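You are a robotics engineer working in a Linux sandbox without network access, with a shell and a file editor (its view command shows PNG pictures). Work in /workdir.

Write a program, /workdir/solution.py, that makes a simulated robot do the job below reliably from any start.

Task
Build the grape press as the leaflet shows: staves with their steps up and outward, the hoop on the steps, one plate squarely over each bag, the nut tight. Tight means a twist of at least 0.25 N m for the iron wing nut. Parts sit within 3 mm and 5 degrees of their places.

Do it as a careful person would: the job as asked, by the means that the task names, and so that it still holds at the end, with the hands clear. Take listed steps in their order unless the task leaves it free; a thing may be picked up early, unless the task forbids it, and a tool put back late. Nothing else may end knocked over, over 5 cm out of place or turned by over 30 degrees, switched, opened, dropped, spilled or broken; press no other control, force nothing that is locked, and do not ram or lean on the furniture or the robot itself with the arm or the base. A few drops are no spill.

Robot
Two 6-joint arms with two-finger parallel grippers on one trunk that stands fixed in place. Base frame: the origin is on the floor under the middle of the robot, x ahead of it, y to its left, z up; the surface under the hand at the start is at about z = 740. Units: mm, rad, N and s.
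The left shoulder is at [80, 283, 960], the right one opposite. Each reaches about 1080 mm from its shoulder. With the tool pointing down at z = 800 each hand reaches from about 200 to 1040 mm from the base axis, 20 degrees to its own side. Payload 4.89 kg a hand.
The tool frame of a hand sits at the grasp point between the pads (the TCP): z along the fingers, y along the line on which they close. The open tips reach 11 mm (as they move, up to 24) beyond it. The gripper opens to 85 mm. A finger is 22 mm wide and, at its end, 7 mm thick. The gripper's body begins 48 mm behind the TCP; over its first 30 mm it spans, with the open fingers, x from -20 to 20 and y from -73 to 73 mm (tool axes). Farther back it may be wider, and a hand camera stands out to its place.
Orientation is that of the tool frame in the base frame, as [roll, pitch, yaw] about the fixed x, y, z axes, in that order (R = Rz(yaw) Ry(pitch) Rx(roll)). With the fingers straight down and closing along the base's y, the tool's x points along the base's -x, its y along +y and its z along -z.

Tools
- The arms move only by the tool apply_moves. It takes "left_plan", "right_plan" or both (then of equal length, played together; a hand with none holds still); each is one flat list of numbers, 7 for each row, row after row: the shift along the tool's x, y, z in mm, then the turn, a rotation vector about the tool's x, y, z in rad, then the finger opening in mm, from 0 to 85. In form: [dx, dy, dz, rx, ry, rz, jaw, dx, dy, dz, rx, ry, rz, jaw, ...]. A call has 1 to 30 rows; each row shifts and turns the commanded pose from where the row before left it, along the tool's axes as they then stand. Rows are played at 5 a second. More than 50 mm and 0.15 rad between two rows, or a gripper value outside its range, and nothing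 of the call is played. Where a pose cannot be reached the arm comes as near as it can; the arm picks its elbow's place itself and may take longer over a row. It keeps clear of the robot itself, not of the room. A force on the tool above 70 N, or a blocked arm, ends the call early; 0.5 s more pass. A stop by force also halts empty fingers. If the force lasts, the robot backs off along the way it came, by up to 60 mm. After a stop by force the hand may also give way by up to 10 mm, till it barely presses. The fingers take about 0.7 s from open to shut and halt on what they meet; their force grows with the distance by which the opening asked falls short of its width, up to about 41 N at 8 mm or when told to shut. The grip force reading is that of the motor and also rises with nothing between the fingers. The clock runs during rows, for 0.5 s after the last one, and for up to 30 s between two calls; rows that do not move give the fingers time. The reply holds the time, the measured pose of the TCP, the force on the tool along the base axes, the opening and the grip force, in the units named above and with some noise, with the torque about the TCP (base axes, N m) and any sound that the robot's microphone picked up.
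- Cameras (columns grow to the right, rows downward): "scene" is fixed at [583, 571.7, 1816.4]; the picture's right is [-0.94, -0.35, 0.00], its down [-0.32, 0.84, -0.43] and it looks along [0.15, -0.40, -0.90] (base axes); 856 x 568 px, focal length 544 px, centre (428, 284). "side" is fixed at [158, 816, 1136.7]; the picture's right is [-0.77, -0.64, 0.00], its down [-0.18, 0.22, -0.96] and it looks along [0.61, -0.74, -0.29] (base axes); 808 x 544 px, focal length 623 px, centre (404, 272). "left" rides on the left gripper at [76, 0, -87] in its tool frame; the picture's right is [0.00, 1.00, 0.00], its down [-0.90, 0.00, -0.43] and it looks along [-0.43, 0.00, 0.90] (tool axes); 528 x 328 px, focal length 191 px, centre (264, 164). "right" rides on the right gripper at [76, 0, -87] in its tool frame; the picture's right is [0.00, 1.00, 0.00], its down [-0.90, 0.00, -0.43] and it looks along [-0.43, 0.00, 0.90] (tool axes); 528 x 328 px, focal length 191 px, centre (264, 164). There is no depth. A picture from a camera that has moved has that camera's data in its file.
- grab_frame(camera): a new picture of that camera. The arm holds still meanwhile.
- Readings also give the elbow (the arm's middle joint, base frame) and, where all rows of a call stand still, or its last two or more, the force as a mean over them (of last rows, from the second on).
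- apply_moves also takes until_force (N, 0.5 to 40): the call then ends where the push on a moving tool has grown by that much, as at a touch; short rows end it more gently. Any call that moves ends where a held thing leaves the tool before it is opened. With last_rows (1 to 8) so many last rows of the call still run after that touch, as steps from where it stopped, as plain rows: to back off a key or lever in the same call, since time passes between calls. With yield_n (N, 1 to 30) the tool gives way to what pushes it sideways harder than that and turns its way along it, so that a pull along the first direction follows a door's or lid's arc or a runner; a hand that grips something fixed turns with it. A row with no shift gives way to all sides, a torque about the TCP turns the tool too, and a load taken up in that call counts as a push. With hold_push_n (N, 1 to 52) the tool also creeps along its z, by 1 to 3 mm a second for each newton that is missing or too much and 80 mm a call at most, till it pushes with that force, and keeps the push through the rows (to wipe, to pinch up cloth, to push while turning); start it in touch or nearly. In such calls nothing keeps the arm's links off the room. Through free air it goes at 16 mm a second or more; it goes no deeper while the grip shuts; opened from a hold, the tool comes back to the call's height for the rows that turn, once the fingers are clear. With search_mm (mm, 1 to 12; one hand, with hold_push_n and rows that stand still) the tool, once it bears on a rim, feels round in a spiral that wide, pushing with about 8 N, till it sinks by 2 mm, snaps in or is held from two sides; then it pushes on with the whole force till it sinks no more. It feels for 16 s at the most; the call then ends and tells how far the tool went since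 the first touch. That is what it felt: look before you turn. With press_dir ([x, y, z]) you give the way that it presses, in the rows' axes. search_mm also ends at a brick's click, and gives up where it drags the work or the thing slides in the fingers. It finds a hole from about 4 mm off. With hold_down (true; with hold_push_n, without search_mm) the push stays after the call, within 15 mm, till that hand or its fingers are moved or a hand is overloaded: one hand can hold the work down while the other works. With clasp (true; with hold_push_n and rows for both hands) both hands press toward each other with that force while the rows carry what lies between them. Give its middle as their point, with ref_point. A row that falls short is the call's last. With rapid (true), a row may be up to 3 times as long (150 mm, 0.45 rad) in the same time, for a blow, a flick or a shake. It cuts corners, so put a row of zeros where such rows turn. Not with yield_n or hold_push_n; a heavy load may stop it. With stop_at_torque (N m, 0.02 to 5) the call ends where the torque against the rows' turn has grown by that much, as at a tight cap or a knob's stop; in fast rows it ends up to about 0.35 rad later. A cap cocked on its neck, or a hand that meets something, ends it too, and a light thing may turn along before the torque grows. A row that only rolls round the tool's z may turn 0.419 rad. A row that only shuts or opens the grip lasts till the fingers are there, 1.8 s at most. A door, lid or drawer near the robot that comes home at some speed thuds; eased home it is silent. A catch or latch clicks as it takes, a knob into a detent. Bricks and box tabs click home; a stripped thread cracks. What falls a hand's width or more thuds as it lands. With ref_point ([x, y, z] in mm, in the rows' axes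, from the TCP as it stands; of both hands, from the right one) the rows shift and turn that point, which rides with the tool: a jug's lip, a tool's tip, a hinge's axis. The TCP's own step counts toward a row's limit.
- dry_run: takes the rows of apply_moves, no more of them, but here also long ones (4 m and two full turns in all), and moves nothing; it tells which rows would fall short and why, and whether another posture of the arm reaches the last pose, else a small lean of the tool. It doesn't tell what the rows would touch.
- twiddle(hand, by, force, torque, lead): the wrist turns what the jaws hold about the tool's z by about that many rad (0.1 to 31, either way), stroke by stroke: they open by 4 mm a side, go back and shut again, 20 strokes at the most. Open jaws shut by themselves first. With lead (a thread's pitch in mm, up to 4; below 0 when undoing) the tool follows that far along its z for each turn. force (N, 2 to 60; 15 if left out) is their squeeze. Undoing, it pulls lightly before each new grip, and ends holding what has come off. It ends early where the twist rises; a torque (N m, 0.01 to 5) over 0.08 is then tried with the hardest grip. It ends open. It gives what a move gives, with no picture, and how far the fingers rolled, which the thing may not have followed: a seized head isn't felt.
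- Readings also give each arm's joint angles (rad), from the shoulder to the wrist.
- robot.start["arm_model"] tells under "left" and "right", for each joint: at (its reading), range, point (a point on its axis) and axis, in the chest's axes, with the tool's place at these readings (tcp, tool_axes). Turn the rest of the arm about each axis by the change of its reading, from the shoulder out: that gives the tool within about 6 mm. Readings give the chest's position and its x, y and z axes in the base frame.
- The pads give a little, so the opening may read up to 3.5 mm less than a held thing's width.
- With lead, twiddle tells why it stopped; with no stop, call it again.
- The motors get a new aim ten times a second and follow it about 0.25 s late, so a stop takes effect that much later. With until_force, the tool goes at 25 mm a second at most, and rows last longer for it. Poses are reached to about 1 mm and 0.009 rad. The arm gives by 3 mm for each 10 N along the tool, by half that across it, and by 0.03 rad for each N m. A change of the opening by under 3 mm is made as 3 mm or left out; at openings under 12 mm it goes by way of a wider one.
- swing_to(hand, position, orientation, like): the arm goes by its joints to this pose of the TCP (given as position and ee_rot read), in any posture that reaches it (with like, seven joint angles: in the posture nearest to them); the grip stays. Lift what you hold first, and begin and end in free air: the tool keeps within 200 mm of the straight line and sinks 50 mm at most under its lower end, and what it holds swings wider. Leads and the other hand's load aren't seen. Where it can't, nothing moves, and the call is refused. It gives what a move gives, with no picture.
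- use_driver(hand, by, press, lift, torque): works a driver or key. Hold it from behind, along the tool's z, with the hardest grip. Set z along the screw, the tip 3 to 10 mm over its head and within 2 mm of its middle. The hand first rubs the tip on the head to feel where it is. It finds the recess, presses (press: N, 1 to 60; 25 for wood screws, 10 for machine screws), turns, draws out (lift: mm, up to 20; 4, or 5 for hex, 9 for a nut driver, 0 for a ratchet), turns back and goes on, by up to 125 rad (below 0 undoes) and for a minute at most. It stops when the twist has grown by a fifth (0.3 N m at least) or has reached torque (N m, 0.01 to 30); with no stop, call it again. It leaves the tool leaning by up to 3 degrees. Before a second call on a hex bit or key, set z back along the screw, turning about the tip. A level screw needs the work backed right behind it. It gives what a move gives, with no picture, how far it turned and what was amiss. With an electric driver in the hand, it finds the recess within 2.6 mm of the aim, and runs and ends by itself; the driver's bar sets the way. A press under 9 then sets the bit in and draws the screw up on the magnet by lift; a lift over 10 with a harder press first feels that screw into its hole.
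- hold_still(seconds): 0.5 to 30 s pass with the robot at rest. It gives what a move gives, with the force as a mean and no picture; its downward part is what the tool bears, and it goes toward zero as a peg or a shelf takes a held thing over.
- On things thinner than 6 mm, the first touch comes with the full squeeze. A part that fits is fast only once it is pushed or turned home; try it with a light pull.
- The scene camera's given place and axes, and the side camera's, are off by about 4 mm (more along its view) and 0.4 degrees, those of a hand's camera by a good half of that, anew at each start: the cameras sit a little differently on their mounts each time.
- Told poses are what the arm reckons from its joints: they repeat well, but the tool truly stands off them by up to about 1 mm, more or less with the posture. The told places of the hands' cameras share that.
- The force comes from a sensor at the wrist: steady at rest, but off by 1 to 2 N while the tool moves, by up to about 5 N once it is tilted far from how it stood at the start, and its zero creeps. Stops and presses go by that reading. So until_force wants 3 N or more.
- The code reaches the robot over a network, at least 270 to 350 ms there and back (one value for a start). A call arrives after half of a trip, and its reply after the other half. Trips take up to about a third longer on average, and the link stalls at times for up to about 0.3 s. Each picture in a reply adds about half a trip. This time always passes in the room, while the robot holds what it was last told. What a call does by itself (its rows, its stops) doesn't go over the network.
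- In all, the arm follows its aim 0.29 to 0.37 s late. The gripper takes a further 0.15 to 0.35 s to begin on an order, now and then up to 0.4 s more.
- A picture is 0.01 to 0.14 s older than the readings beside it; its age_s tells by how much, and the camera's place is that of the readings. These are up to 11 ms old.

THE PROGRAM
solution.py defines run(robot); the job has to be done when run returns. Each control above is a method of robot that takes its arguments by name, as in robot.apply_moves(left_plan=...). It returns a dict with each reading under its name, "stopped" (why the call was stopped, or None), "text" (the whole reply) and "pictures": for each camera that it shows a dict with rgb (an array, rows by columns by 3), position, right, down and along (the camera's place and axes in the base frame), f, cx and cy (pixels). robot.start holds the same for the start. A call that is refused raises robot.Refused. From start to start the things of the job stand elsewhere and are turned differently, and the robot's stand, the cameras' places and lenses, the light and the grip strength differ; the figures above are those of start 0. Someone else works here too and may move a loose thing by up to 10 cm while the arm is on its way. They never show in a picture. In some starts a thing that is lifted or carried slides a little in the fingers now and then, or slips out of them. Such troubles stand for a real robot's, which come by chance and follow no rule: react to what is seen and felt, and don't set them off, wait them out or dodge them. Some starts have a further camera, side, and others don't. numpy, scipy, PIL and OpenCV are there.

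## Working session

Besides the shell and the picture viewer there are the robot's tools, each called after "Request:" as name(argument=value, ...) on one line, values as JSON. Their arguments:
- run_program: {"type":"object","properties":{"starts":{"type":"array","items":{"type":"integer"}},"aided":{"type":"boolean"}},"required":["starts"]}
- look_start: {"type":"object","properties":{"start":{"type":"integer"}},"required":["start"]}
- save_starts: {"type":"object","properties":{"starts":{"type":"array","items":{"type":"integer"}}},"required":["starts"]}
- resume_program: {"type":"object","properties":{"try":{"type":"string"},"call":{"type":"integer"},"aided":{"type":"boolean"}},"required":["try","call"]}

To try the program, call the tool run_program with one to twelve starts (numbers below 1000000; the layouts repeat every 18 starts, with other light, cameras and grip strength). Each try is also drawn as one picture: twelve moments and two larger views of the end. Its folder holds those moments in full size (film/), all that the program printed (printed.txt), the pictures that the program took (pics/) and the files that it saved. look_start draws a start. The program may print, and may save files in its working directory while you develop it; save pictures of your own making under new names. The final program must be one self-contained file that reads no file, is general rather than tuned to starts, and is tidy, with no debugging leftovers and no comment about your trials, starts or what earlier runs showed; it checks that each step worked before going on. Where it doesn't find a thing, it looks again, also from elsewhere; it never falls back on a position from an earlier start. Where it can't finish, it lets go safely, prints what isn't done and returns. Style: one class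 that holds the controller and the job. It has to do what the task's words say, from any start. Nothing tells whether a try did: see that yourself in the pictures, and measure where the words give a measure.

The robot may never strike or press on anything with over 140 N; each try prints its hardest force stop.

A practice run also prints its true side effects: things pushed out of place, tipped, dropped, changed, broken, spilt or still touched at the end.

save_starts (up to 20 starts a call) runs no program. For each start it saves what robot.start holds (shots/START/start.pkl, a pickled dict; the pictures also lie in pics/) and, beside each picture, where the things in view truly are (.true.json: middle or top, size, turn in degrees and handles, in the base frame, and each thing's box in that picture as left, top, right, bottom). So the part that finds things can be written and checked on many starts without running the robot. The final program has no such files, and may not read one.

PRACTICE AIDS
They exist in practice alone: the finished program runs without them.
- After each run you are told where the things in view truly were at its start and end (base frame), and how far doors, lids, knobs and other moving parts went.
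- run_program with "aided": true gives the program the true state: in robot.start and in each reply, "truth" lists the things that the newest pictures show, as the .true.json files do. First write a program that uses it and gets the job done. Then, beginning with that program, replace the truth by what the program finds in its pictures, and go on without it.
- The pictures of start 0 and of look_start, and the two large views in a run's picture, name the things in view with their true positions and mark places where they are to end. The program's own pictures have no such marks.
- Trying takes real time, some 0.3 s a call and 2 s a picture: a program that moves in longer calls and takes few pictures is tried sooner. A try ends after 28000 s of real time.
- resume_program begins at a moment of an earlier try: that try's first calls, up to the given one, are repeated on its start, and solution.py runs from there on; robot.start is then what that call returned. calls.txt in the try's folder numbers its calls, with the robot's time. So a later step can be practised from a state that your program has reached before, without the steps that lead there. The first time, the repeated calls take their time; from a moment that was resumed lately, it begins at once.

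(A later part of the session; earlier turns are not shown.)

View /workdir/pics/ov0.png

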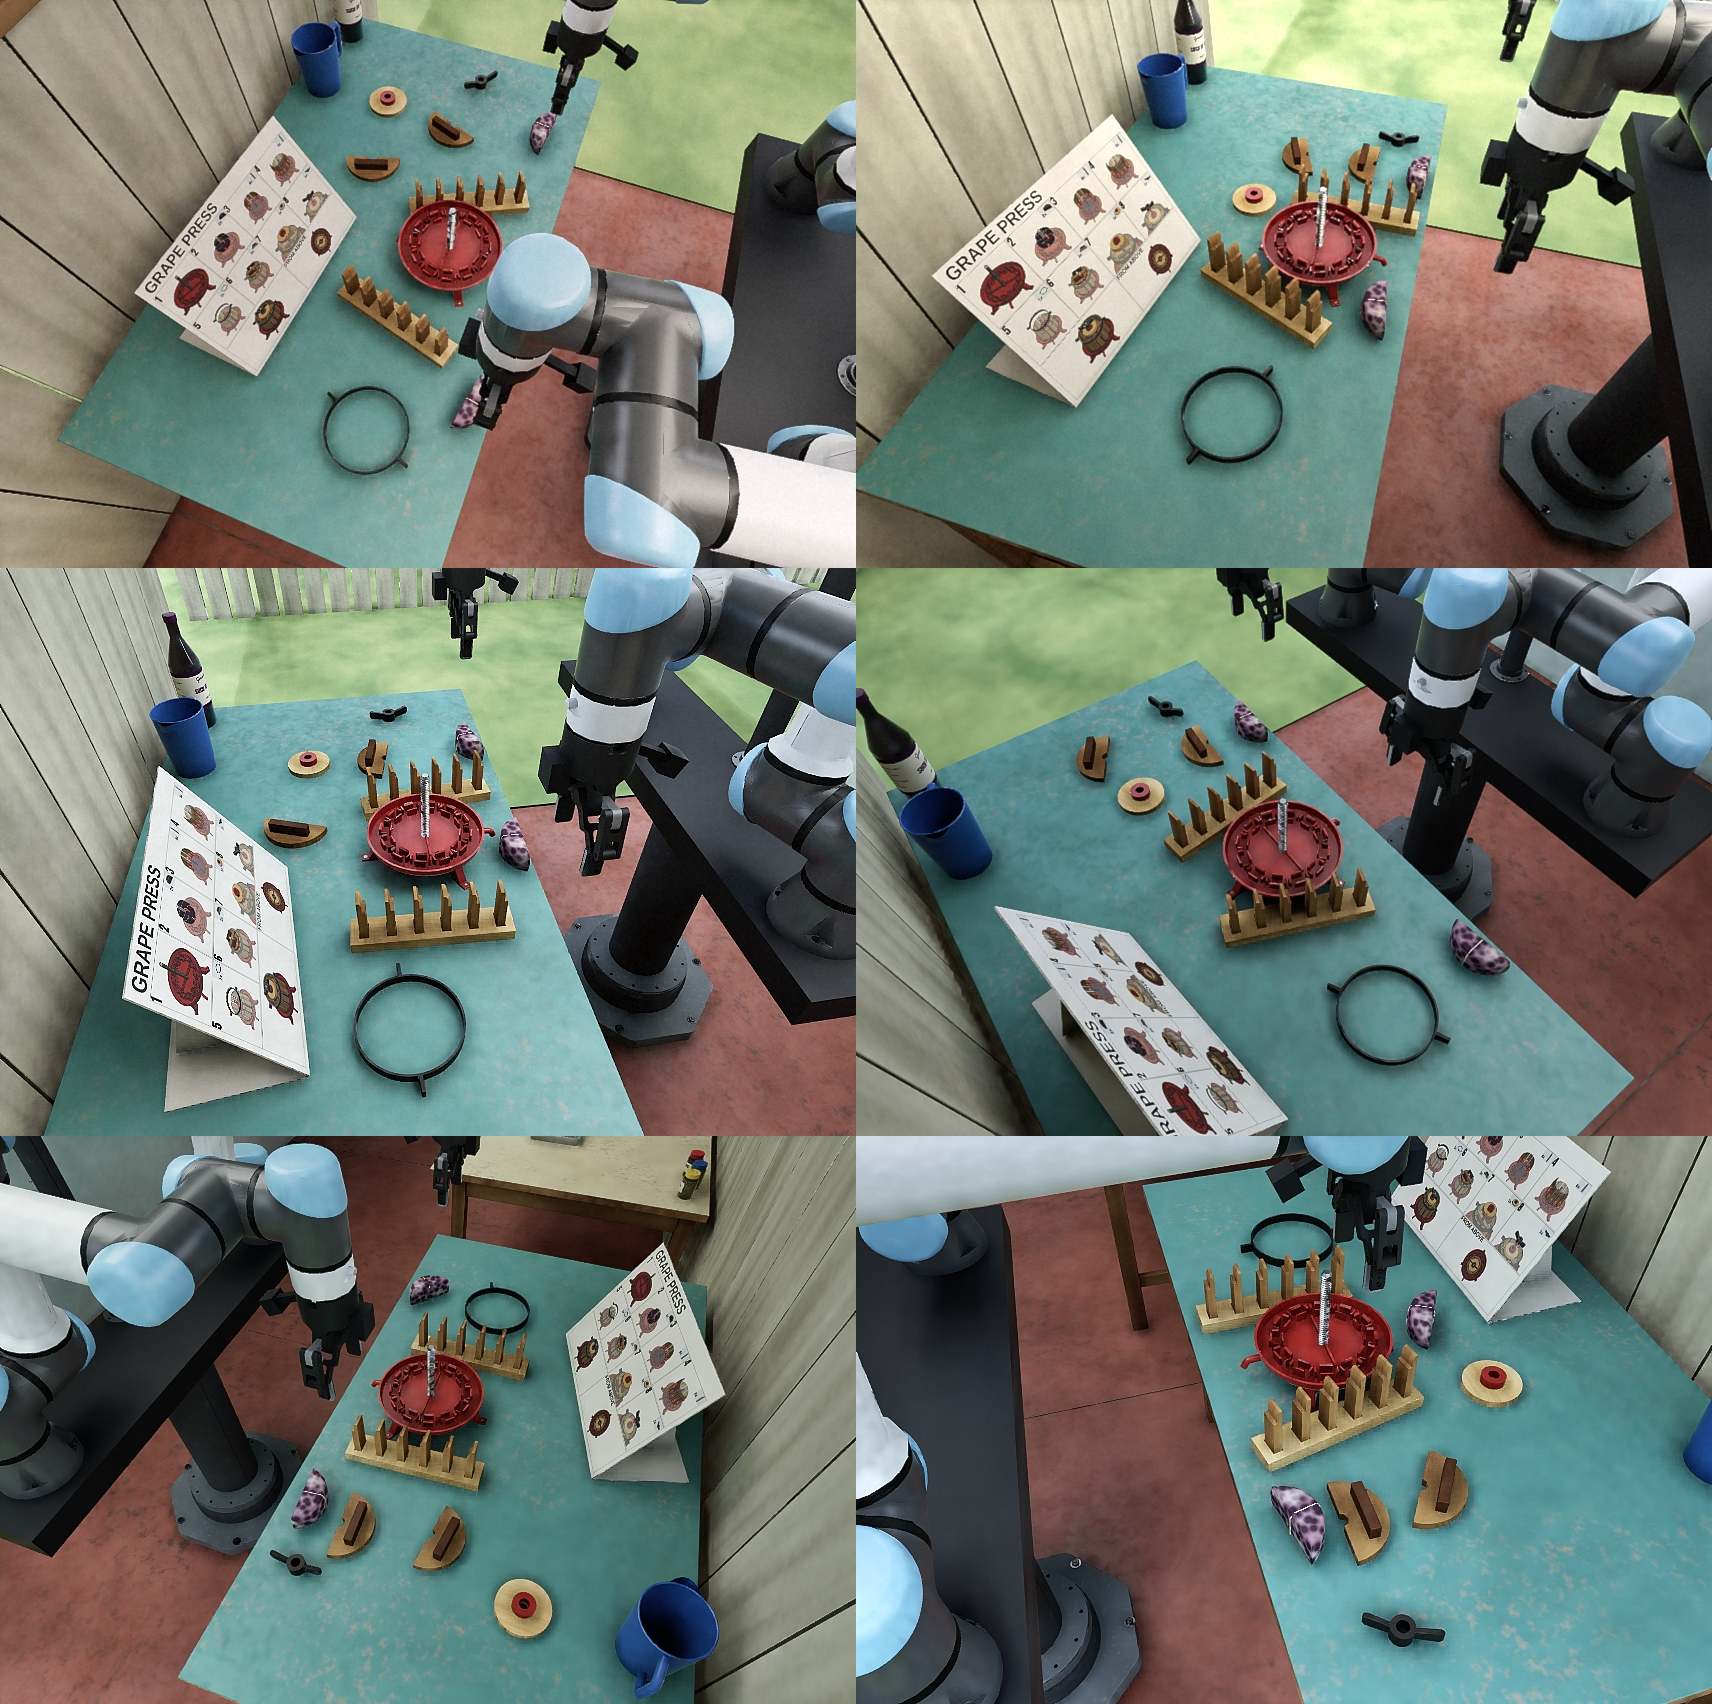

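View /workdir/pics/ov1.png

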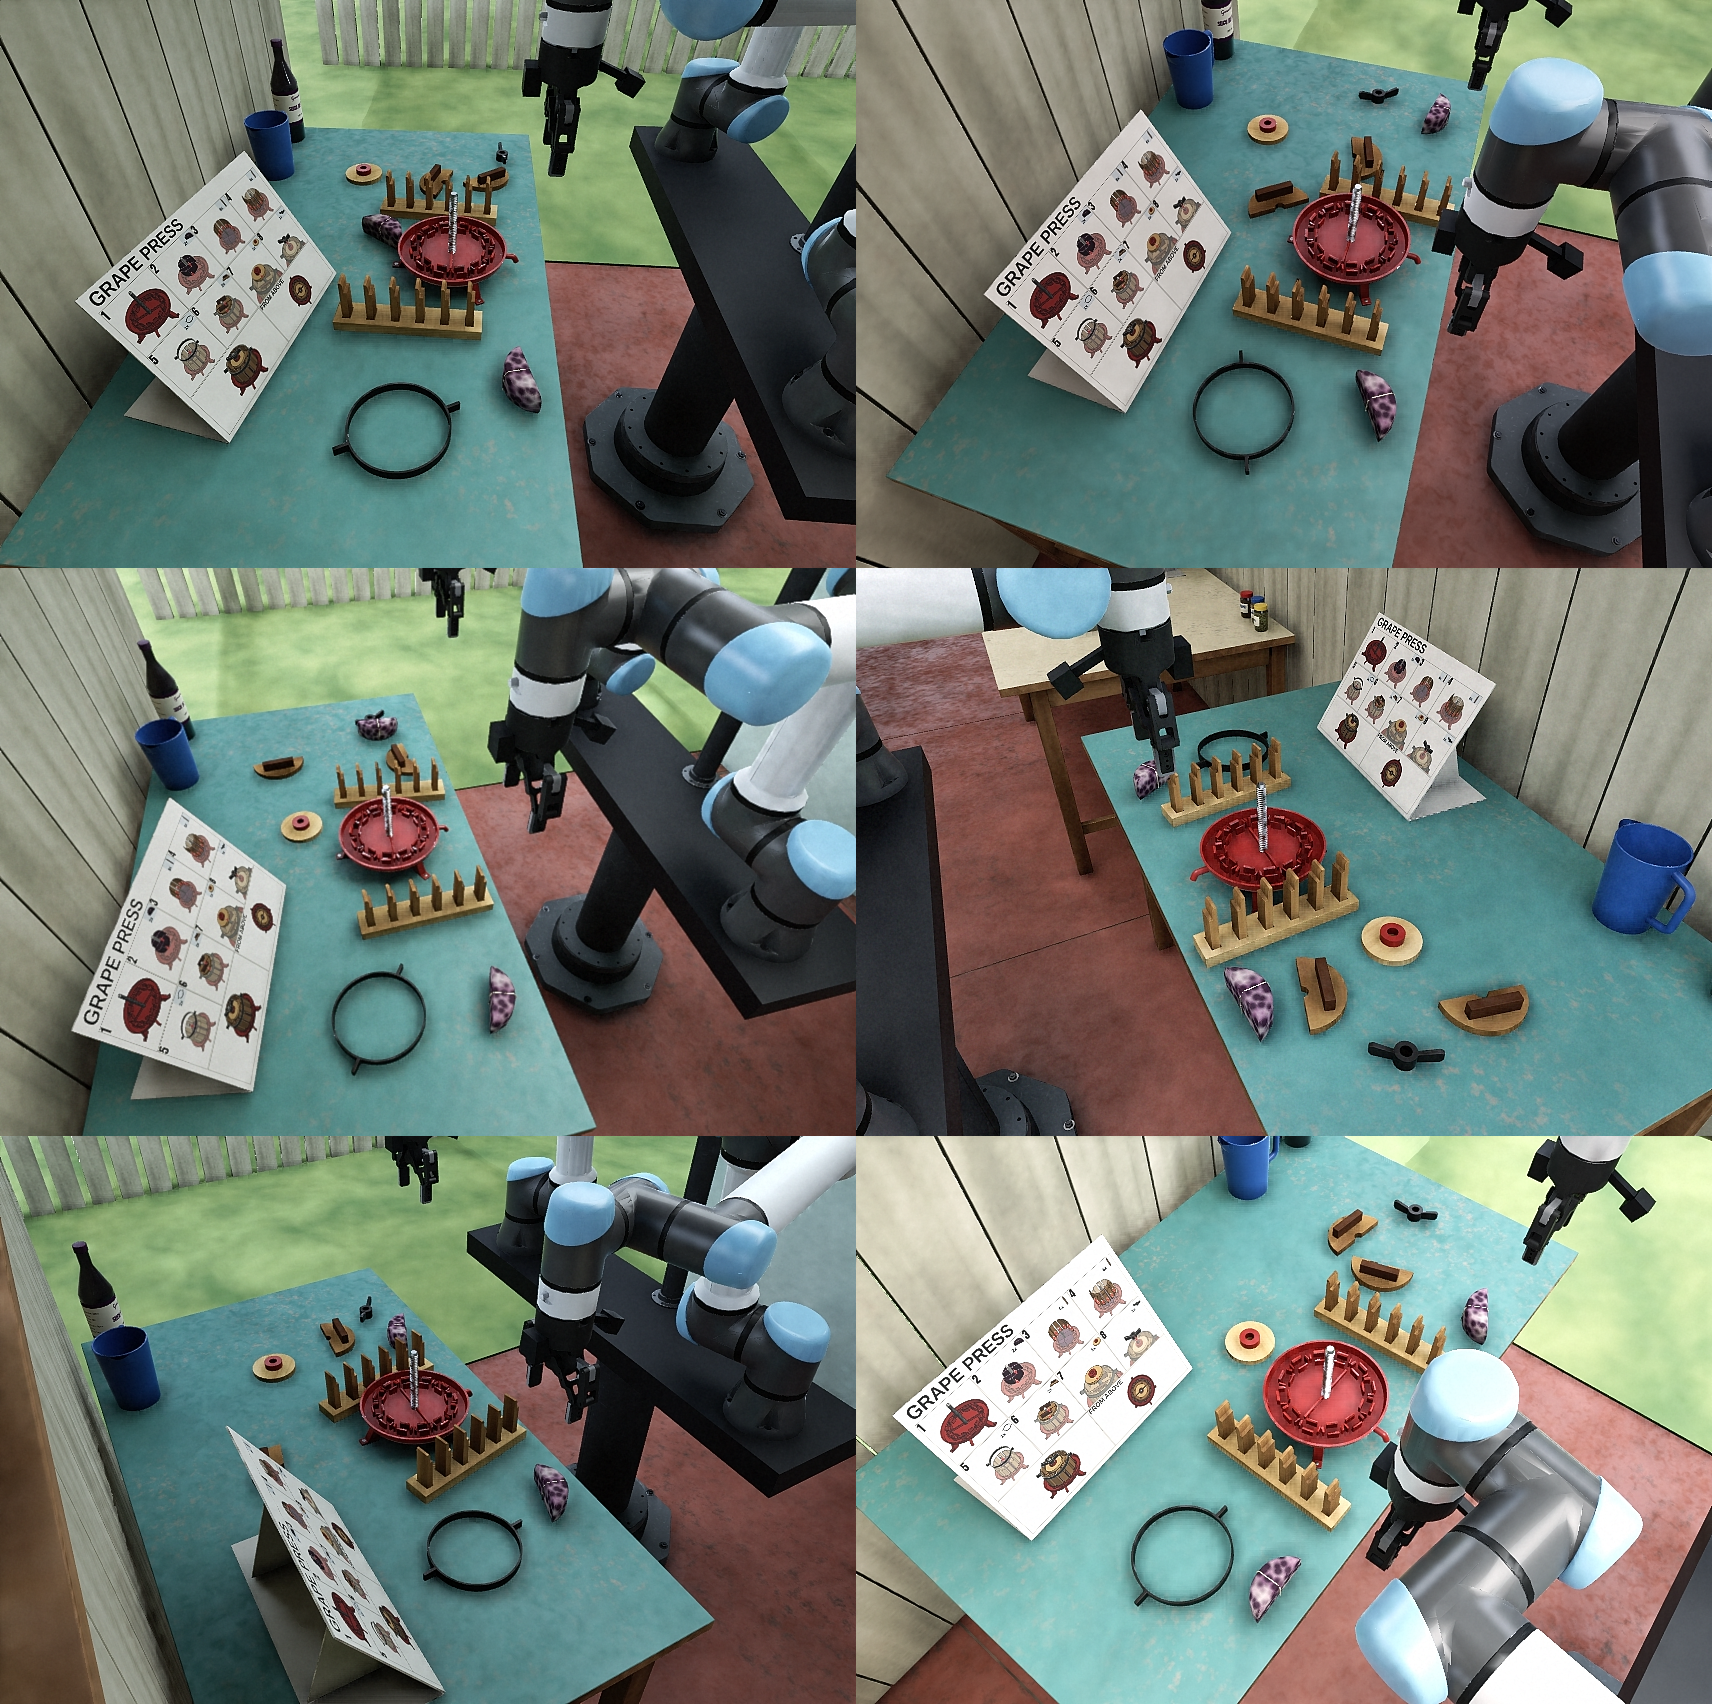

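View /workdir/pics/ov2.png

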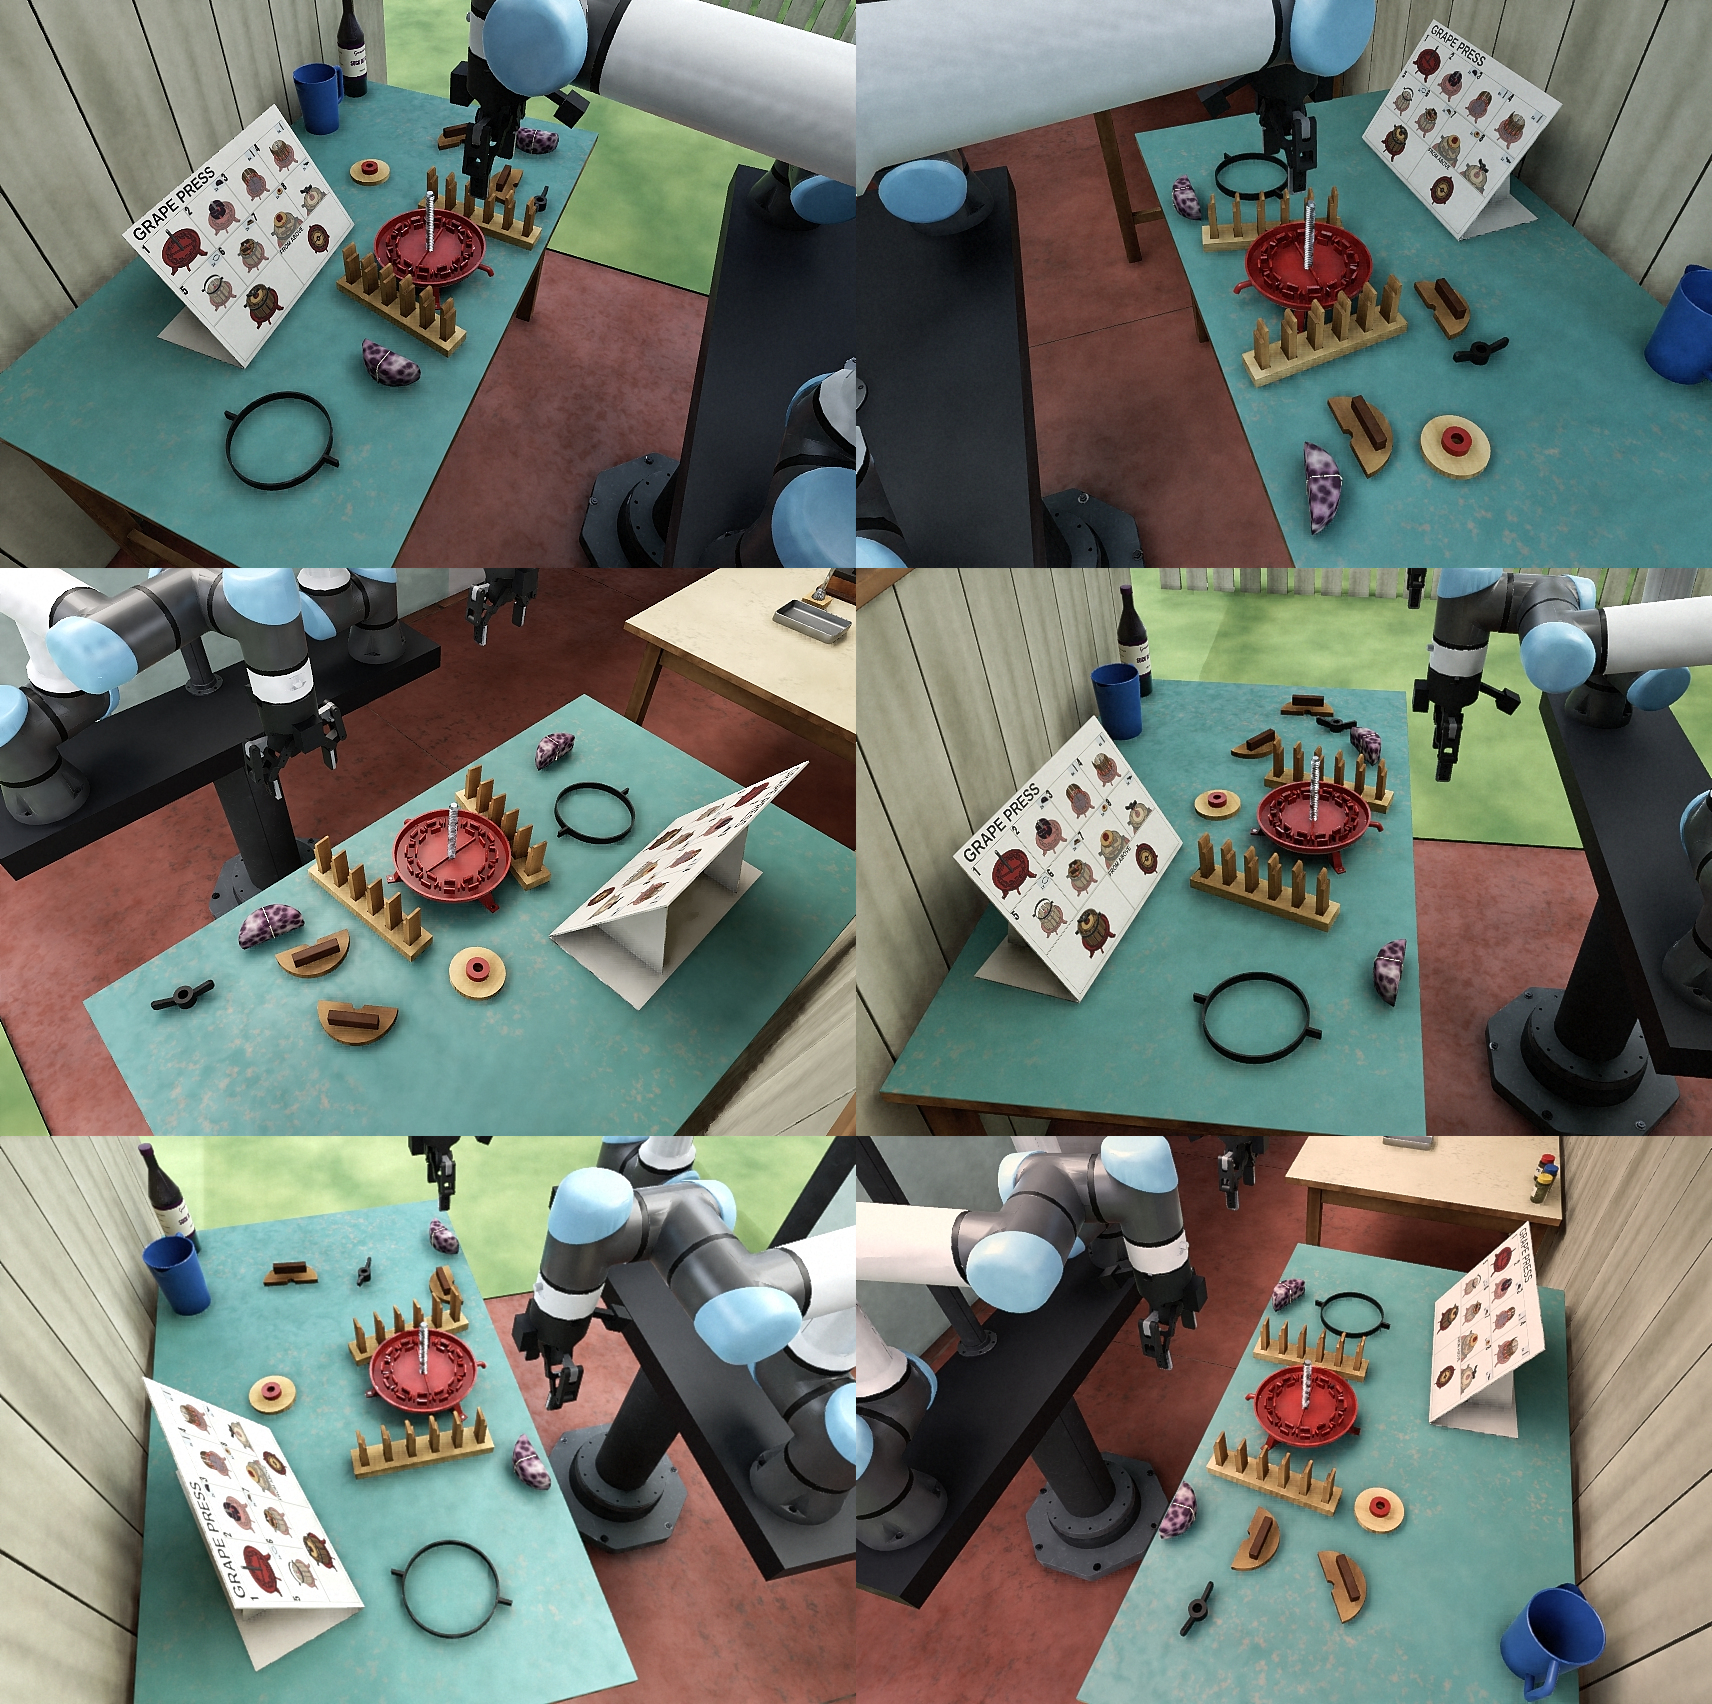

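```bash
mkdir -p /workdir/dev; cd /workdir; cat > dev/geo.py <<'E'
import numpy as np, json, pickle
from PIL import Image
def load(path):
    c=json.load(open(path.replace('.png','.json')))
    c={k:np.array(v,float) if isinstance(v,list) else v for k,v in c.items()}
    c['rgb']=np.array(Image.open(path).convert('RGB'))
    return c
def ray(c,u,v):
    d=c['along']+c['right']*(u-c['cx'])/c['f']+c['down']*(v-c['cy'])/c['f']
    return d/np.linalg.norm(d)
def onz(c,u,v,z):
    d=ray(c,u,v); return c['position']+d*(z-c['position'][2])/d[2]
def proj(c,P):
    d=np.asarray(P,float)-c['position']; w=d@c['along']
    return np.stack([c['cx']+c['f']*(d@c['right'])/w,c['cy']+c['f']*(d@c['down'])/w],-1)
def tri(obs):
    A=np.zeros((3,3));b=np.zeros(3)
    for c,u,v in obs:
        d=ray(c,u,v);M=np.eye(3)-np.outer(d,d);A+=M;b+=M@c['position']
    P=np.linalg.solve(A,b)
    return P,[np.round(proj(c,P)-[u,v],1) for c,u,v in obs]
E
cd dev; python3 -c "
from geo import *
np.set_printoptions(precision=1,suppress=True)
s=load('../shots/0/pics/000_scene.png');d=load('../shots/0/pics/000_side.png')
print(tri([(s,258,375),(d,141,356)]),onz(s,355,217,740))
print(tri([(s,135,292),(d,82,171)]))
print(tri([(s,275,117),(d,302,153)]))
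print('spindle top',tri([(s,453,210),(d,446,221)]))
print('block',onz(s,388,101,752),'nut',onz(s,481,80,750),'plate',onz(s,372,167,752), 'jug',onz(s,322,88,740),onz(s,352,37,740))
print(onz(s,58,441,740),onz(s,601,81,740),onz(s,442,567,740),onz(s,365,17,740))
"

```

```text
(array([1013.8,  404.1,  746.6]), [array([-0.3,  0.3]), array([ 0.6, -0.1])]) [986.  -13.4 740. ]
(array([1160.8,  390.6, 1010.5]), [array([ 1.1, -0.7]), array([-1.4, -0. ])])
(array([1122.4,  -23.6, 1007.6]), [array([ 0.9, -0.4]), array([-1. ,  0.1])])
spindle top (array([744.3,   4. , 924.7]), [array([ 0.6, -0.2]), array([-0.7,  0.2])])
block [1045.9 -360.8  752. ] nut [ 844.4 -517.7  750. ] plate [1001.2 -151.9  752. ] jug [1232.4 -351.6  740. ] [1236.6 -555.1  740. ]
[1314.   654.5  740. ] [ 545.7 -637.9  740. ] [547.8 595.5 740. ] [1235.1 -642.7  740. ]
```

```bash
cd /workdir; cat > dev/lib0.py <<'E'
import numpy as np, time
from scipy.spatial.transform import Rotation as Rot
np.set_printoptions(precision=2,suppress=True,linewidth=160)
def down(yaw=0.0,lean=0.0):
    R=Rot.from_euler('xyz',[np.pi,0,np.pi]).as_matrix()
    return Rot.from_euler('z',yaw).as_matrix()@Rot.from_euler('y',-lean).as_matrix()@R
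CAM=np.array([76,0,-87.])
class X:
    def __init__(s,robot):
        s.r=robot; s.last=dict(robot.start); s.jaw={'left':85,'right':85}
    def pose(s,h):
        return np.array(s.last[h+'_position']),Rot.from_euler('xyz',s.last[h+'_ee_rot']).as_matrix()
    def upd(s,o):
        s.last.update(o); return o
    def go(s,h,p,R=None,jaw=None,step=45,**kw):
        p0,R0=s.pose(h)
        if R is None: R=R0
        if jaw is not None: s.jaw[h]=jaw
        p=np.array(p,float)
        rv=Rot.from_matrix(R0.T@R).as_rotvec()
        n=int(max(1,np.ceil(np.linalg.norm(p-p0)/step),np.ceil(np.linalg.norm(rv)/0.14)))
        rows=[];Rc=R0
        for i in range(n):
            rows.append(list(Rc.T@(p-p0)/n)+list(rv/n)+[s.jaw[h]])
            Rc=Rc@Rot.from_rotvec(rv/n).as_matrix()
        for i in range(0,n,30):
            o=s.upd(s.r.apply_moves(**{h+'_plan':[float(x) for r in rows[i:i+30] for x in r]},**kw))
            if o['stopped']: break
        p1,R1=s.pose(h)
        print('go',h,p,'err',p1-p,Rot.from_matrix(R.T@R1).as_rotvec()*1000,'t',o['t'],'F',o[h+'_force'],'w',o[h+'_gripper_width'],o['stopped'],list(o.get('pictures',{})))
        return o
    def camgo(s,h,c,R):
        return s.go(h,np.array(c)-R@CAM,R)
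    def pic(s,c):
        o=s.upd(s.r.grab_frame(camera=c)); return o['pictures'][c]
E
cat dev/lib0.py > solution.py; cat >> solution.py <<'E'
def run(robot):
    x=X(robot)
    print([m for m in dir(robot) if not m.startswith('_')])
    o=x.go('right',[600,-400,1085],down())
    print(o['text']); print({k:v for k,v in o.items() if k not in('text','pictures')})
    R=down(-0.07,np.radians(36.5))
    n=np.array([-0.88,0.06,0.47]);C=np.array([1071,190,877.]);up=np.array([0.47,-0.03,0.88]);ey=np.array([0.07,1,0])
    x.camgo('left',C+n*260-up*30,R); x.pic('left')
    for a,b in [(100,20),(-100,20),(-100,-70),(100,-70)]:
        x.camgo('left',C+n*160+ey*a+up*b,R); x.pic('left')
    x.go('left',[750,200,1050],down())
    R=down(0,-np.radians(25.5))
    x.camgo('left',[744,4,1120],R); x.pic('left')
    x.camgo('left',[744,80,1050],R); x.pic('left')
    x.go('left',[660,4,1000],down()); x.pic('left')
    x.go('left',[680,70,900],down()); o=x.pic('left')
    x.go('left',[680,220,900],down()); o=x.pic('left')
    print(x.last['text'])
E
```

```text
(no output)
```

Request:
run_program(starts=[0], aided=true)

```text
start 0: the program ran to its end; ended at 31 s after 22 calls; force stops 0; side effects: none; picture: runs/003_start0/film.png
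truly, at the start (base frame, mm): stave middle [689.0, 220.0, 796.0], turned 165.0 degrees; stave middle [733.0, 208.0, 796.0], turned 165.0 degrees; stave middle [778.0, 196.0, 796.0], turned 165.0 degrees; stave middle [822.0, 183.0, 796.0], turned 165.0 degrees; stave middle [867.0, 171.0, 796.0], turned 165.0 degrees; stave middle [911.0, 159.0, 796.0], turned 165.0 degrees; stave middle [650.0, -191.0, 796.0], turned -154.0 degrees; stave middle [691.0, -170.0, 796.0], turned -154.0 degrees; stave middle [732.0, -150.0, 796.0], turned -154.0 degrees; stave middle [774.0, -129.0, 796.0], turned -154.0 degrees; stave middle [815.0, -109.0, 796.0], turned -154.0 degrees; stave middle [856.0, -88.0, 796.0], turned -154.0 degrees; iron hoop middle [768.0, 419.0, 748.0], turned -21.0 degrees; grape bag middle [587.0, 307.0, 765.0], turned 79.0 degrees; half plate middle [878.0, -325.0, 759.0], turned -21.0 degrees; grape bag middle [656.0, -400.0, 765.0], turned -96.0 degrees
truly, at the end (base frame, mm): stave middle [689.0, 220.0, 796.0], turned 165.0 degrees; stave middle [733.0, 208.0, 796.0], turned 165.0 degrees; stave middle [778.0, 196.0, 796.0], turned 165.0 degrees; stave middle [822.0, 183.0, 796.0], turned 165.0 degrees; stave middle [867.0, 171.0, 796.0], turned 165.0 degrees; stave middle [911.0, 159.0, 796.0], turned 165.0 degrees; stave middle [650.0, -191.0, 796.0], turned -154.0 degrees; stave middle [691.0, -170.0, 796.0], turned -154.0 degrees; stave middle [732.0, -150.0, 796.0], turned -154.0 degrees; stave middle [774.0, -129.0, 796.0], turned -154.0 degrees; stave middle [815.0, -109.0, 796.0], turned -154.0 degrees; stave middle [856.0, -88.0, 796.0], turned -154.0 degrees; iron hoop middle [768.0, 419.0, 748.0], turned -21.0 degrees; grape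 bag middle [587.0, 307.0, 765.0], turned 79.0 degrees; half plate middle [878.0, -325.0, 759.0], turned -21.0 degrees; grape bag middle [656.0, -400.0, 765.0], turned -96.0 degrees
691.0, -170.0, 796.0], 'size': [14.0, 29.0, 100.0], 'yaw': -154.0, 'tilt': 0, 'foot_top_z': [746.0, 846.0]}, {'name': 'stave', 'centre': [732.0, -150.0, 796.0], 'size': [14.0, 29.0, 100.0], 'yaw': -154.0, 'tilt': 0, 'foot_top_z': [746.0, 846.0]}, {'name': 'stave', 'centre': [774.0, -129.0, 796.0], 'size': [14.0, 29.0, 100.0], 'yaw': -154.0, 'tilt': 0, 'foot_top_z': [746.0, 846.0]}, {'name': 'stave', 'centre': [815.0, -109.0, 796.0], 'size': [14.0, 29.0, 100.0], 'yaw': -154.0, 'tilt': 0, 'foot_top_z': [746.0, 846.0]}, {'name': 'stave', 'centre': [856.0, -88.0, 796.0], 'size': [14.0, 29.0, 100.0], 'yaw': -154.0, 'tilt': 0, 'foot_top_z': [746.0, 846.0]}, {'name': 'iron hoop', 'centre': [768.0, 419.0, 748.0], 'size': [212.0, 165.0, 17.0], 'yaw': -21.0, 'tilt': 0, 'foot_top_z': [740.0, 757.0]}, {'name': 'grape bag', 'centre': [587.0, 307.0, 765.0], 'size': [119.0, 44.0, 50.0], 'yaw': 79.0, 'tilt': 0, 'foot_top_z': [740.0, 790.0]}, {'name': 'half plate', 'centre': [878.0, -325.0, 759.0], 'size': [133.0, 66.0, 38.0], 'yaw': -21.0, 'tilt': 0, 'foot_top_z': [740.0, 778.0]}, {'name': 'grape bag', 'centre': [656.0, -400.0, 765.0], 'size': [119.0, 44.0, 50.0], 'yaw': -96.0, 'tilt': 0, 'foot_top_z': [740.0, 790.0]}]}
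go left [940.67 198.61 948.07] err [-0.47  1.39  0.73] [-3.46  0.04  2.89] t 5.7 F [-2.1, -0.7, -1.0] w 85.2 None []
go left [1059.17  291.11  945.07] err [-0.17 -1.91 -0.77] [ 0.16 -1.96 -1.93] t 8.8 F [-1.9, -0.1, -0.6] w 85.2 None []
go left [1045.17   91.11  945.07] err [-0.87  0.09  0.83] [ 0.16 -1.96 -1.93] t 11.5 F [-2.7, -0.7, -1.1] w 85.2 None []
go left [1002.87   93.81  865.87] err [ 1.03  0.59 -0.37] [ 0.16 -1.96 -1.93] t 14.4 F [-2.6, -0.8, -0.5] w 85.2 None []
go left [1016.87  293.81  865.87] err [0.53 0.39 0.23] [ 4.57  5.04 -2.76] t 16.9 F [-1.7, -1.7, -0.8] w 85.2 None []
go left [ 750.  200. 1050.] err [-0.2  0.7 -1. ] [-6.59 -5.   -0.42] t 19.9 F [-0.5, 0.5, 0.2] w 85.2 None []
go left [ 775.14    4.   1008.76] err [-9.74 58.6  12.24] [   3.   -134.06    1.72] t 22.0 F [0.0, 0.1, 0.7] w 85.2 None []
go left [775.14  80.   938.76] err [-3.04 -1.4   9.64] [  0.92 -24.06   1.46] t 23.9 F [-0.5, 0.0, 0.3] w 85.2 None []
go left [ 660.    4. 1000.] err [-0.3  1.  -0.4] [-3.59  5.    0.6 ] t 26.3 F [-0.1, 0.1, 0.0] w 85.2 None []
go left [680.  70. 900.] err [ 0.7 -1.1  0.2] [ 5.6 -4.   1.6] t 28.4 F [-0.5, 0.1, -0.1] w 85.2 None []
go left [680. 220. 900.] err [-0.3  0.7  0.3] [ 1.6 -3.   1.6] t 30.7 F [-0.4, -0.3, 0.2] w 85.2 None []
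taken
```

```bash
cd /workdir/runs/003_start0; ls . pics film; cat calls.txt | cut -c1-200; head -c 2500 printed.txt; python3 - <<'E'
from PIL import Image
import glob
fs=sorted(f for f in glob.glob('pics/*left.png'))
print(fs)
E
```

```text
.:
calls.txt
film
film.png
pics
printed.txt
solution.py

film:
00_0s.png
01_6s.png
02_6s.png
03_12s.png
04_12s.png
05_17s.png
06_17s.png
07_22s.png
08_22s.png
09_28s.png
10_28s.png
11_31s.png

pics:
000_left.json
000_left.png
000_right.json
000_right.png
000_scene.json
000_scene.png
000_side.json
000_side.png
004_left.json
004_left.png
006_left.json
006_left.png
009_left.json
009_left.png
011_left.json
011_left.png
014_left.json
014_left.png
018_left.json
018_left.png
020_left.json
020_left.png
022_left.json
022_left.png
025_left.json
025_left.png
027_left.json
027_left.png
1 1.8 s apply_moves
2 5.7 s apply_moves
3 6.0 s grab_frame
4 8.8 s apply_moves
5 9.2 s grab_frame
6 11.5 s apply_moves
7 11.9 s grab_frame
8 14.4 s apply_moves
9 14.8 s grab_frame
10 16.9 s apply_moves
11 17.2 s grab_frame
12 19.9 s apply_moves
13 22.0 s apply_moves
14 22.4 s grab_frame
15 23.9 s apply_moves
16 24.2 s grab_frame
17 26.3 s apply_moves
18 26.7 s grab_frame
19 28.4 s apply_moves
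20 28.7 s grab_frame
21 30.7 s apply_moves
22 31.1 s grab_frame
['Refused', 'start']
go right [ 600. -400. 1085.] err [-0.4 -0.1  0.5] [-1.59 -0.    0.59] t 1.8 F [0.4, 1.1, -0.1] w 85.2 None []
t: 1.8
left_position: [570.4, 357.3, 1145.4]
left_ee_rot: [3.141, 0.0, 3.142]
left_force: [0.0, 0.6, 0.3]
left_wrist_torque: [-0.07, 0.01, 0.0]
left_gripper_width: 85.2
left_grasp_force: 0.1
left_joint angles: [-0.141, 0.01, 0.0, 1.553, 1.564, 1.571, -0.141]
left_elbow: [65.2, 414.1, 1385.0]
right_position: [599.6, -400.1, 1085.5]
right_ee_rot: [3.14, 0.0, 3.141]
right_force: [0.4, 1.1, -0.1]
right_wrist_torque: [-0.16, 0.08, 0.02]
right_gripper_width: 85.2
right_grasp_force: 0.1
right_joint angles: [-0.215, 0.082, 0.0, 1.632, 1.714, 1.567, -0.215]
right_elbow: [95.9, -420.9, 1383.9]
right joints allow a turn about the tool's z of: [3.142, -2.793]
chest position: [-0.1, -0.0, 960.1]
chest axes: [[1.0, -0.0001, 0.0], [0.0001, 1.0, 0.0], [0.0, 0.0, 1.0]]
{'stopped': None, 't': 1.8, 'left_position': [570.4, 357.3, 1145.4], 'left_ee_rot': [3.141, 0.0, 3.142], 'left_force': [0.0, 0.6, 0.3], 'left_wrist_torque': [-0.07, 0.01, 0.0], 'left_gripper_width': 85.2, 'left_grasp_force': 0.1, 'left_joint angles': [-0.141, 0.01, 0.0, 1.553, 1.564, 1.571, -0.141], 'left_elbow': [65.2, 414.1, 1385.0], 'right_position': [599.6, -400.1, 1085.5], 'right_ee_rot': [3.14, 0.0, 3.141], 'right_force': [0.4, 1.1, -0.1], 'right_wrist_torque': [-0.16, 0.08, 0.02], 'right_gripper_width': 85.2, 'right_grasp_force': 0.1, 'right_joint angles': [-0.215, 0.082, 0.0, 1.632, 1.714, 1.567, -0.215], 'right_elbow': [95.9, -420.9, 1383.9], "right joints allow a turn about the tool's z of": [3.142, -2.793], 'chest position': [-0.1, -0.0, 960.1], 'chest axes': [[1.0, -0.0001, 0.0], [0.0001, 1.0, 0.0], [0.0, 0.0, 1.0]], 'truth':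 [{'name': 'stave', 'centre': [689.0, 220.0, 796.0], 'size': [14.0, 29.0, 100.0], 'yaw': 165.0, 'tilt': 0, 'foot_top_z': [746.0, 846.0]}, {'name': 'stave', 'centre': [733.0, 208.0, 796.0], 'size': [14.0, 29.0, 100.0], 'yaw': 165.0, 'tilt': 0, 'foot_top_z': [746.0, 846.0]}, {'name': 'stave', 'centre': [778.0, 196.0, 796.0], 'size': [14.0, 29.0, 100.0], 'yaw': 165.0, 'tilt': 0, 'foot_top_z': [746.0, 846.0]}, {'name': 'stave', 'centre': [822.0, 183.0, 796.0], 'size': [14.0, 29.0, 100.0], 'yaw': 165.0, 'tilt': 0, 'foot_top_z': [746.0, 846.0]}, {'name': 'stave', 'centre': [867.0, 171.0, 796.0], 'size': [14.0, 29.0, 100.0], 'yaw': 165.0, 'tilt': 0, 'foot_top_z': [746.0, 846.0]}, {'name': 'stave', 'centre': [911.0, 159.0, 796.0], 'size': [14.0, 29.0, 100['pics/000_left.png', 'pics/004_left.png', 'pics/006_left.png', 'pics/009_left.png', 'pics/011_left.png', 'pics/014_left.png', 'pics/018_left.png', 'pics/020_left.png', 'pics/022_left.png', 'pics/025_left.png', 'pics/027_left.png']
```

```bash
cd /workdir; cat > dev/mont.py <<'E'
import sys
from PIL import Image, ImageDraw
def mont(fs,out,cols=2,scale=1.5,rot=0,crop=None):
    ims=[Image.open(f).convert('RGB') for f in fs]
    if crop: ims=[i.crop(crop) for i in ims]
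    ims=[i.rotate(rot,expand=True) for i in ims]
    ims=[i.resize((int(i.width*scale),int(i.height*scale)),Image.LANCZOS) for i in ims]
    w=max(i.width for i in ims);h=max(i.height for i in ims)
    W=Image.new('RGB',(w*cols,h*((len(ims)+cols-1)//cols)))
    for j,i in enumerate(ims):
        ImageDraw.Draw(i).text((3,3),fs[j].split('/')[-1],fill=(255,255,0))
        W.paste(i,((j%cols)*w,(j//cols)*h))
    W.save(out)
if __name__=='__main__':
    import argparse
    a=argparse.ArgumentParser();a.add_argument('fs',nargs='+');a.add_argument('-o',default='/workdir/pics/m.png');a.add_argument('-c',type=int,default=2);a.add_argument('-s',type=float,default=1.5);a.add_argument('-r',type=int,default=0);a.add_argument('-x',default=None)
    a=a.parse_args(); mont(a.fs,a.o,a.c,a.s,a.r,tuple(map(int,a.x.split(','))) if a.x else None)
E
cd runs/003_start0/pics; python3 /workdir/dev/mont.py 006_left.png 009_left.png 014_left.png 011_left.png -r 180 -s 1.7
```

```text
(no output)
```

View /workdir/pics/m.png

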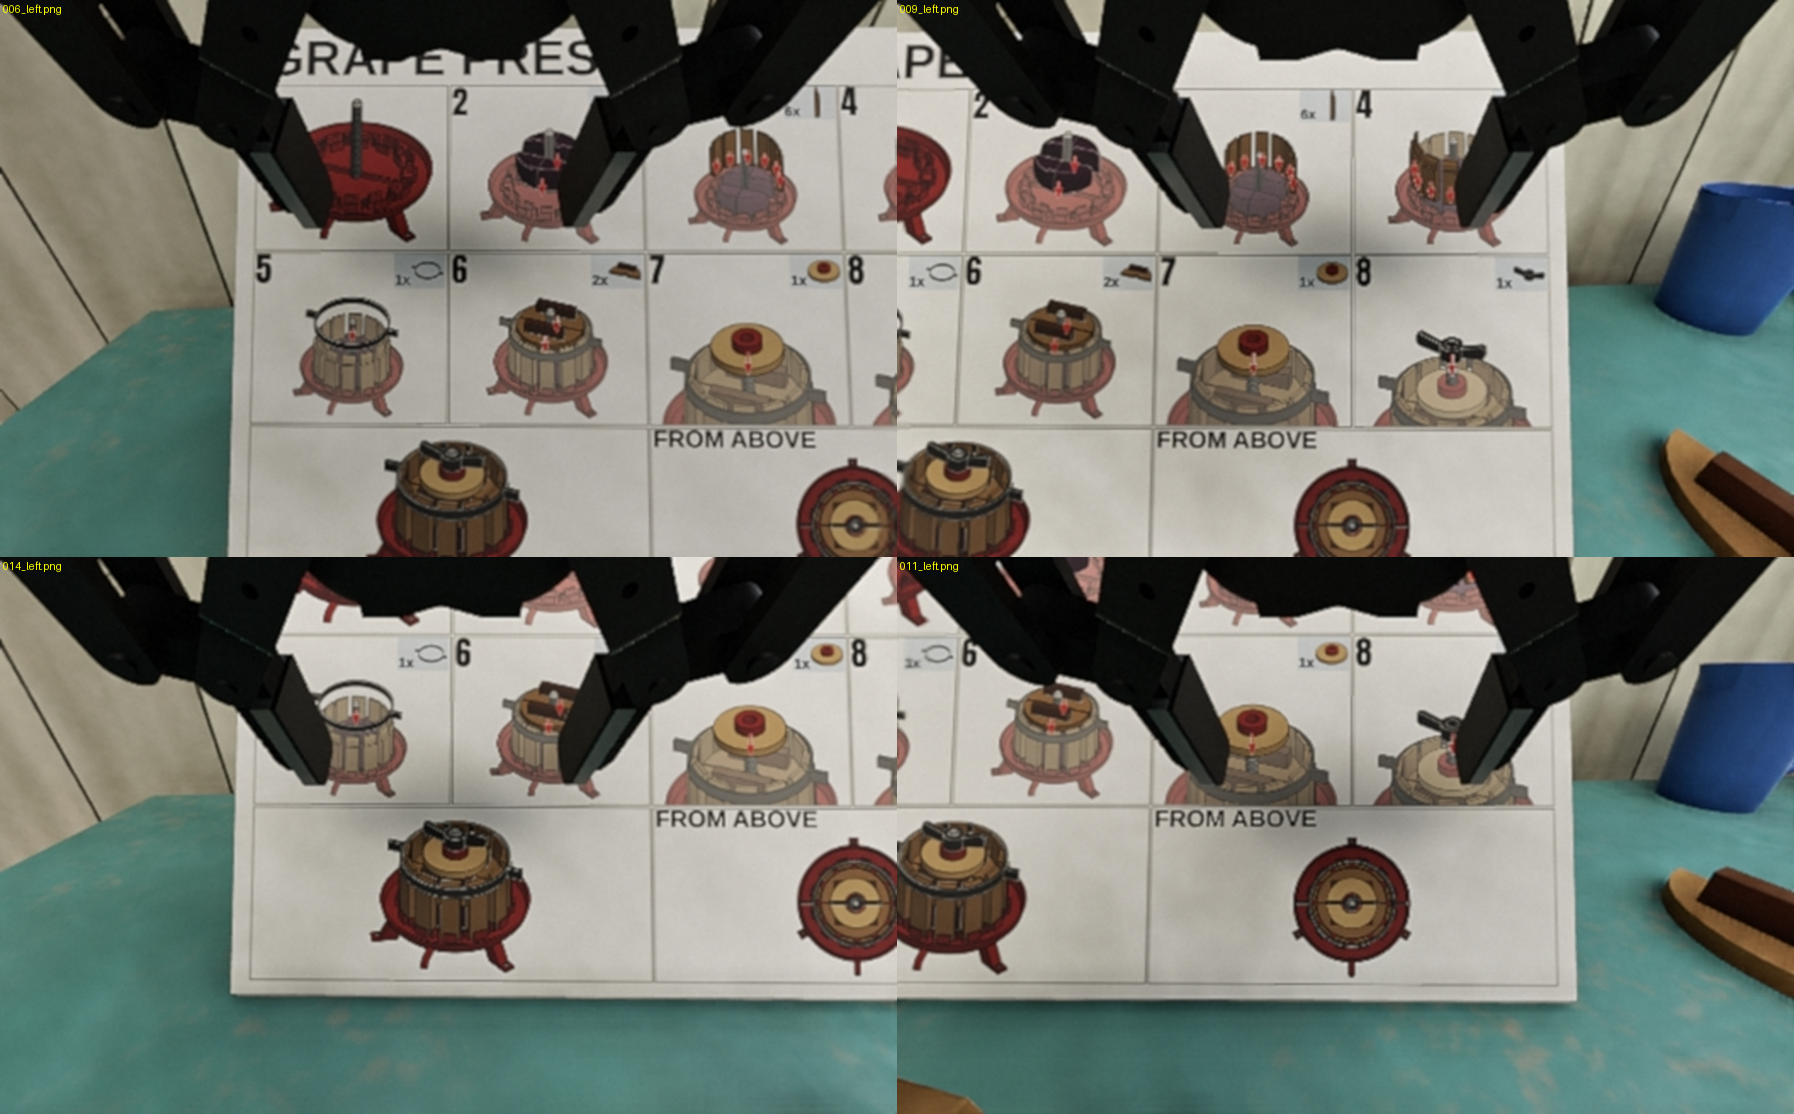

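```bash
cd /workdir/runs/003_start0/pics; python3 /workdir/dev/mont.py 020_left.png 022_left.png 025_left.png 027_left.png -r 180 -s 1.7
```

```text
(no output)
```

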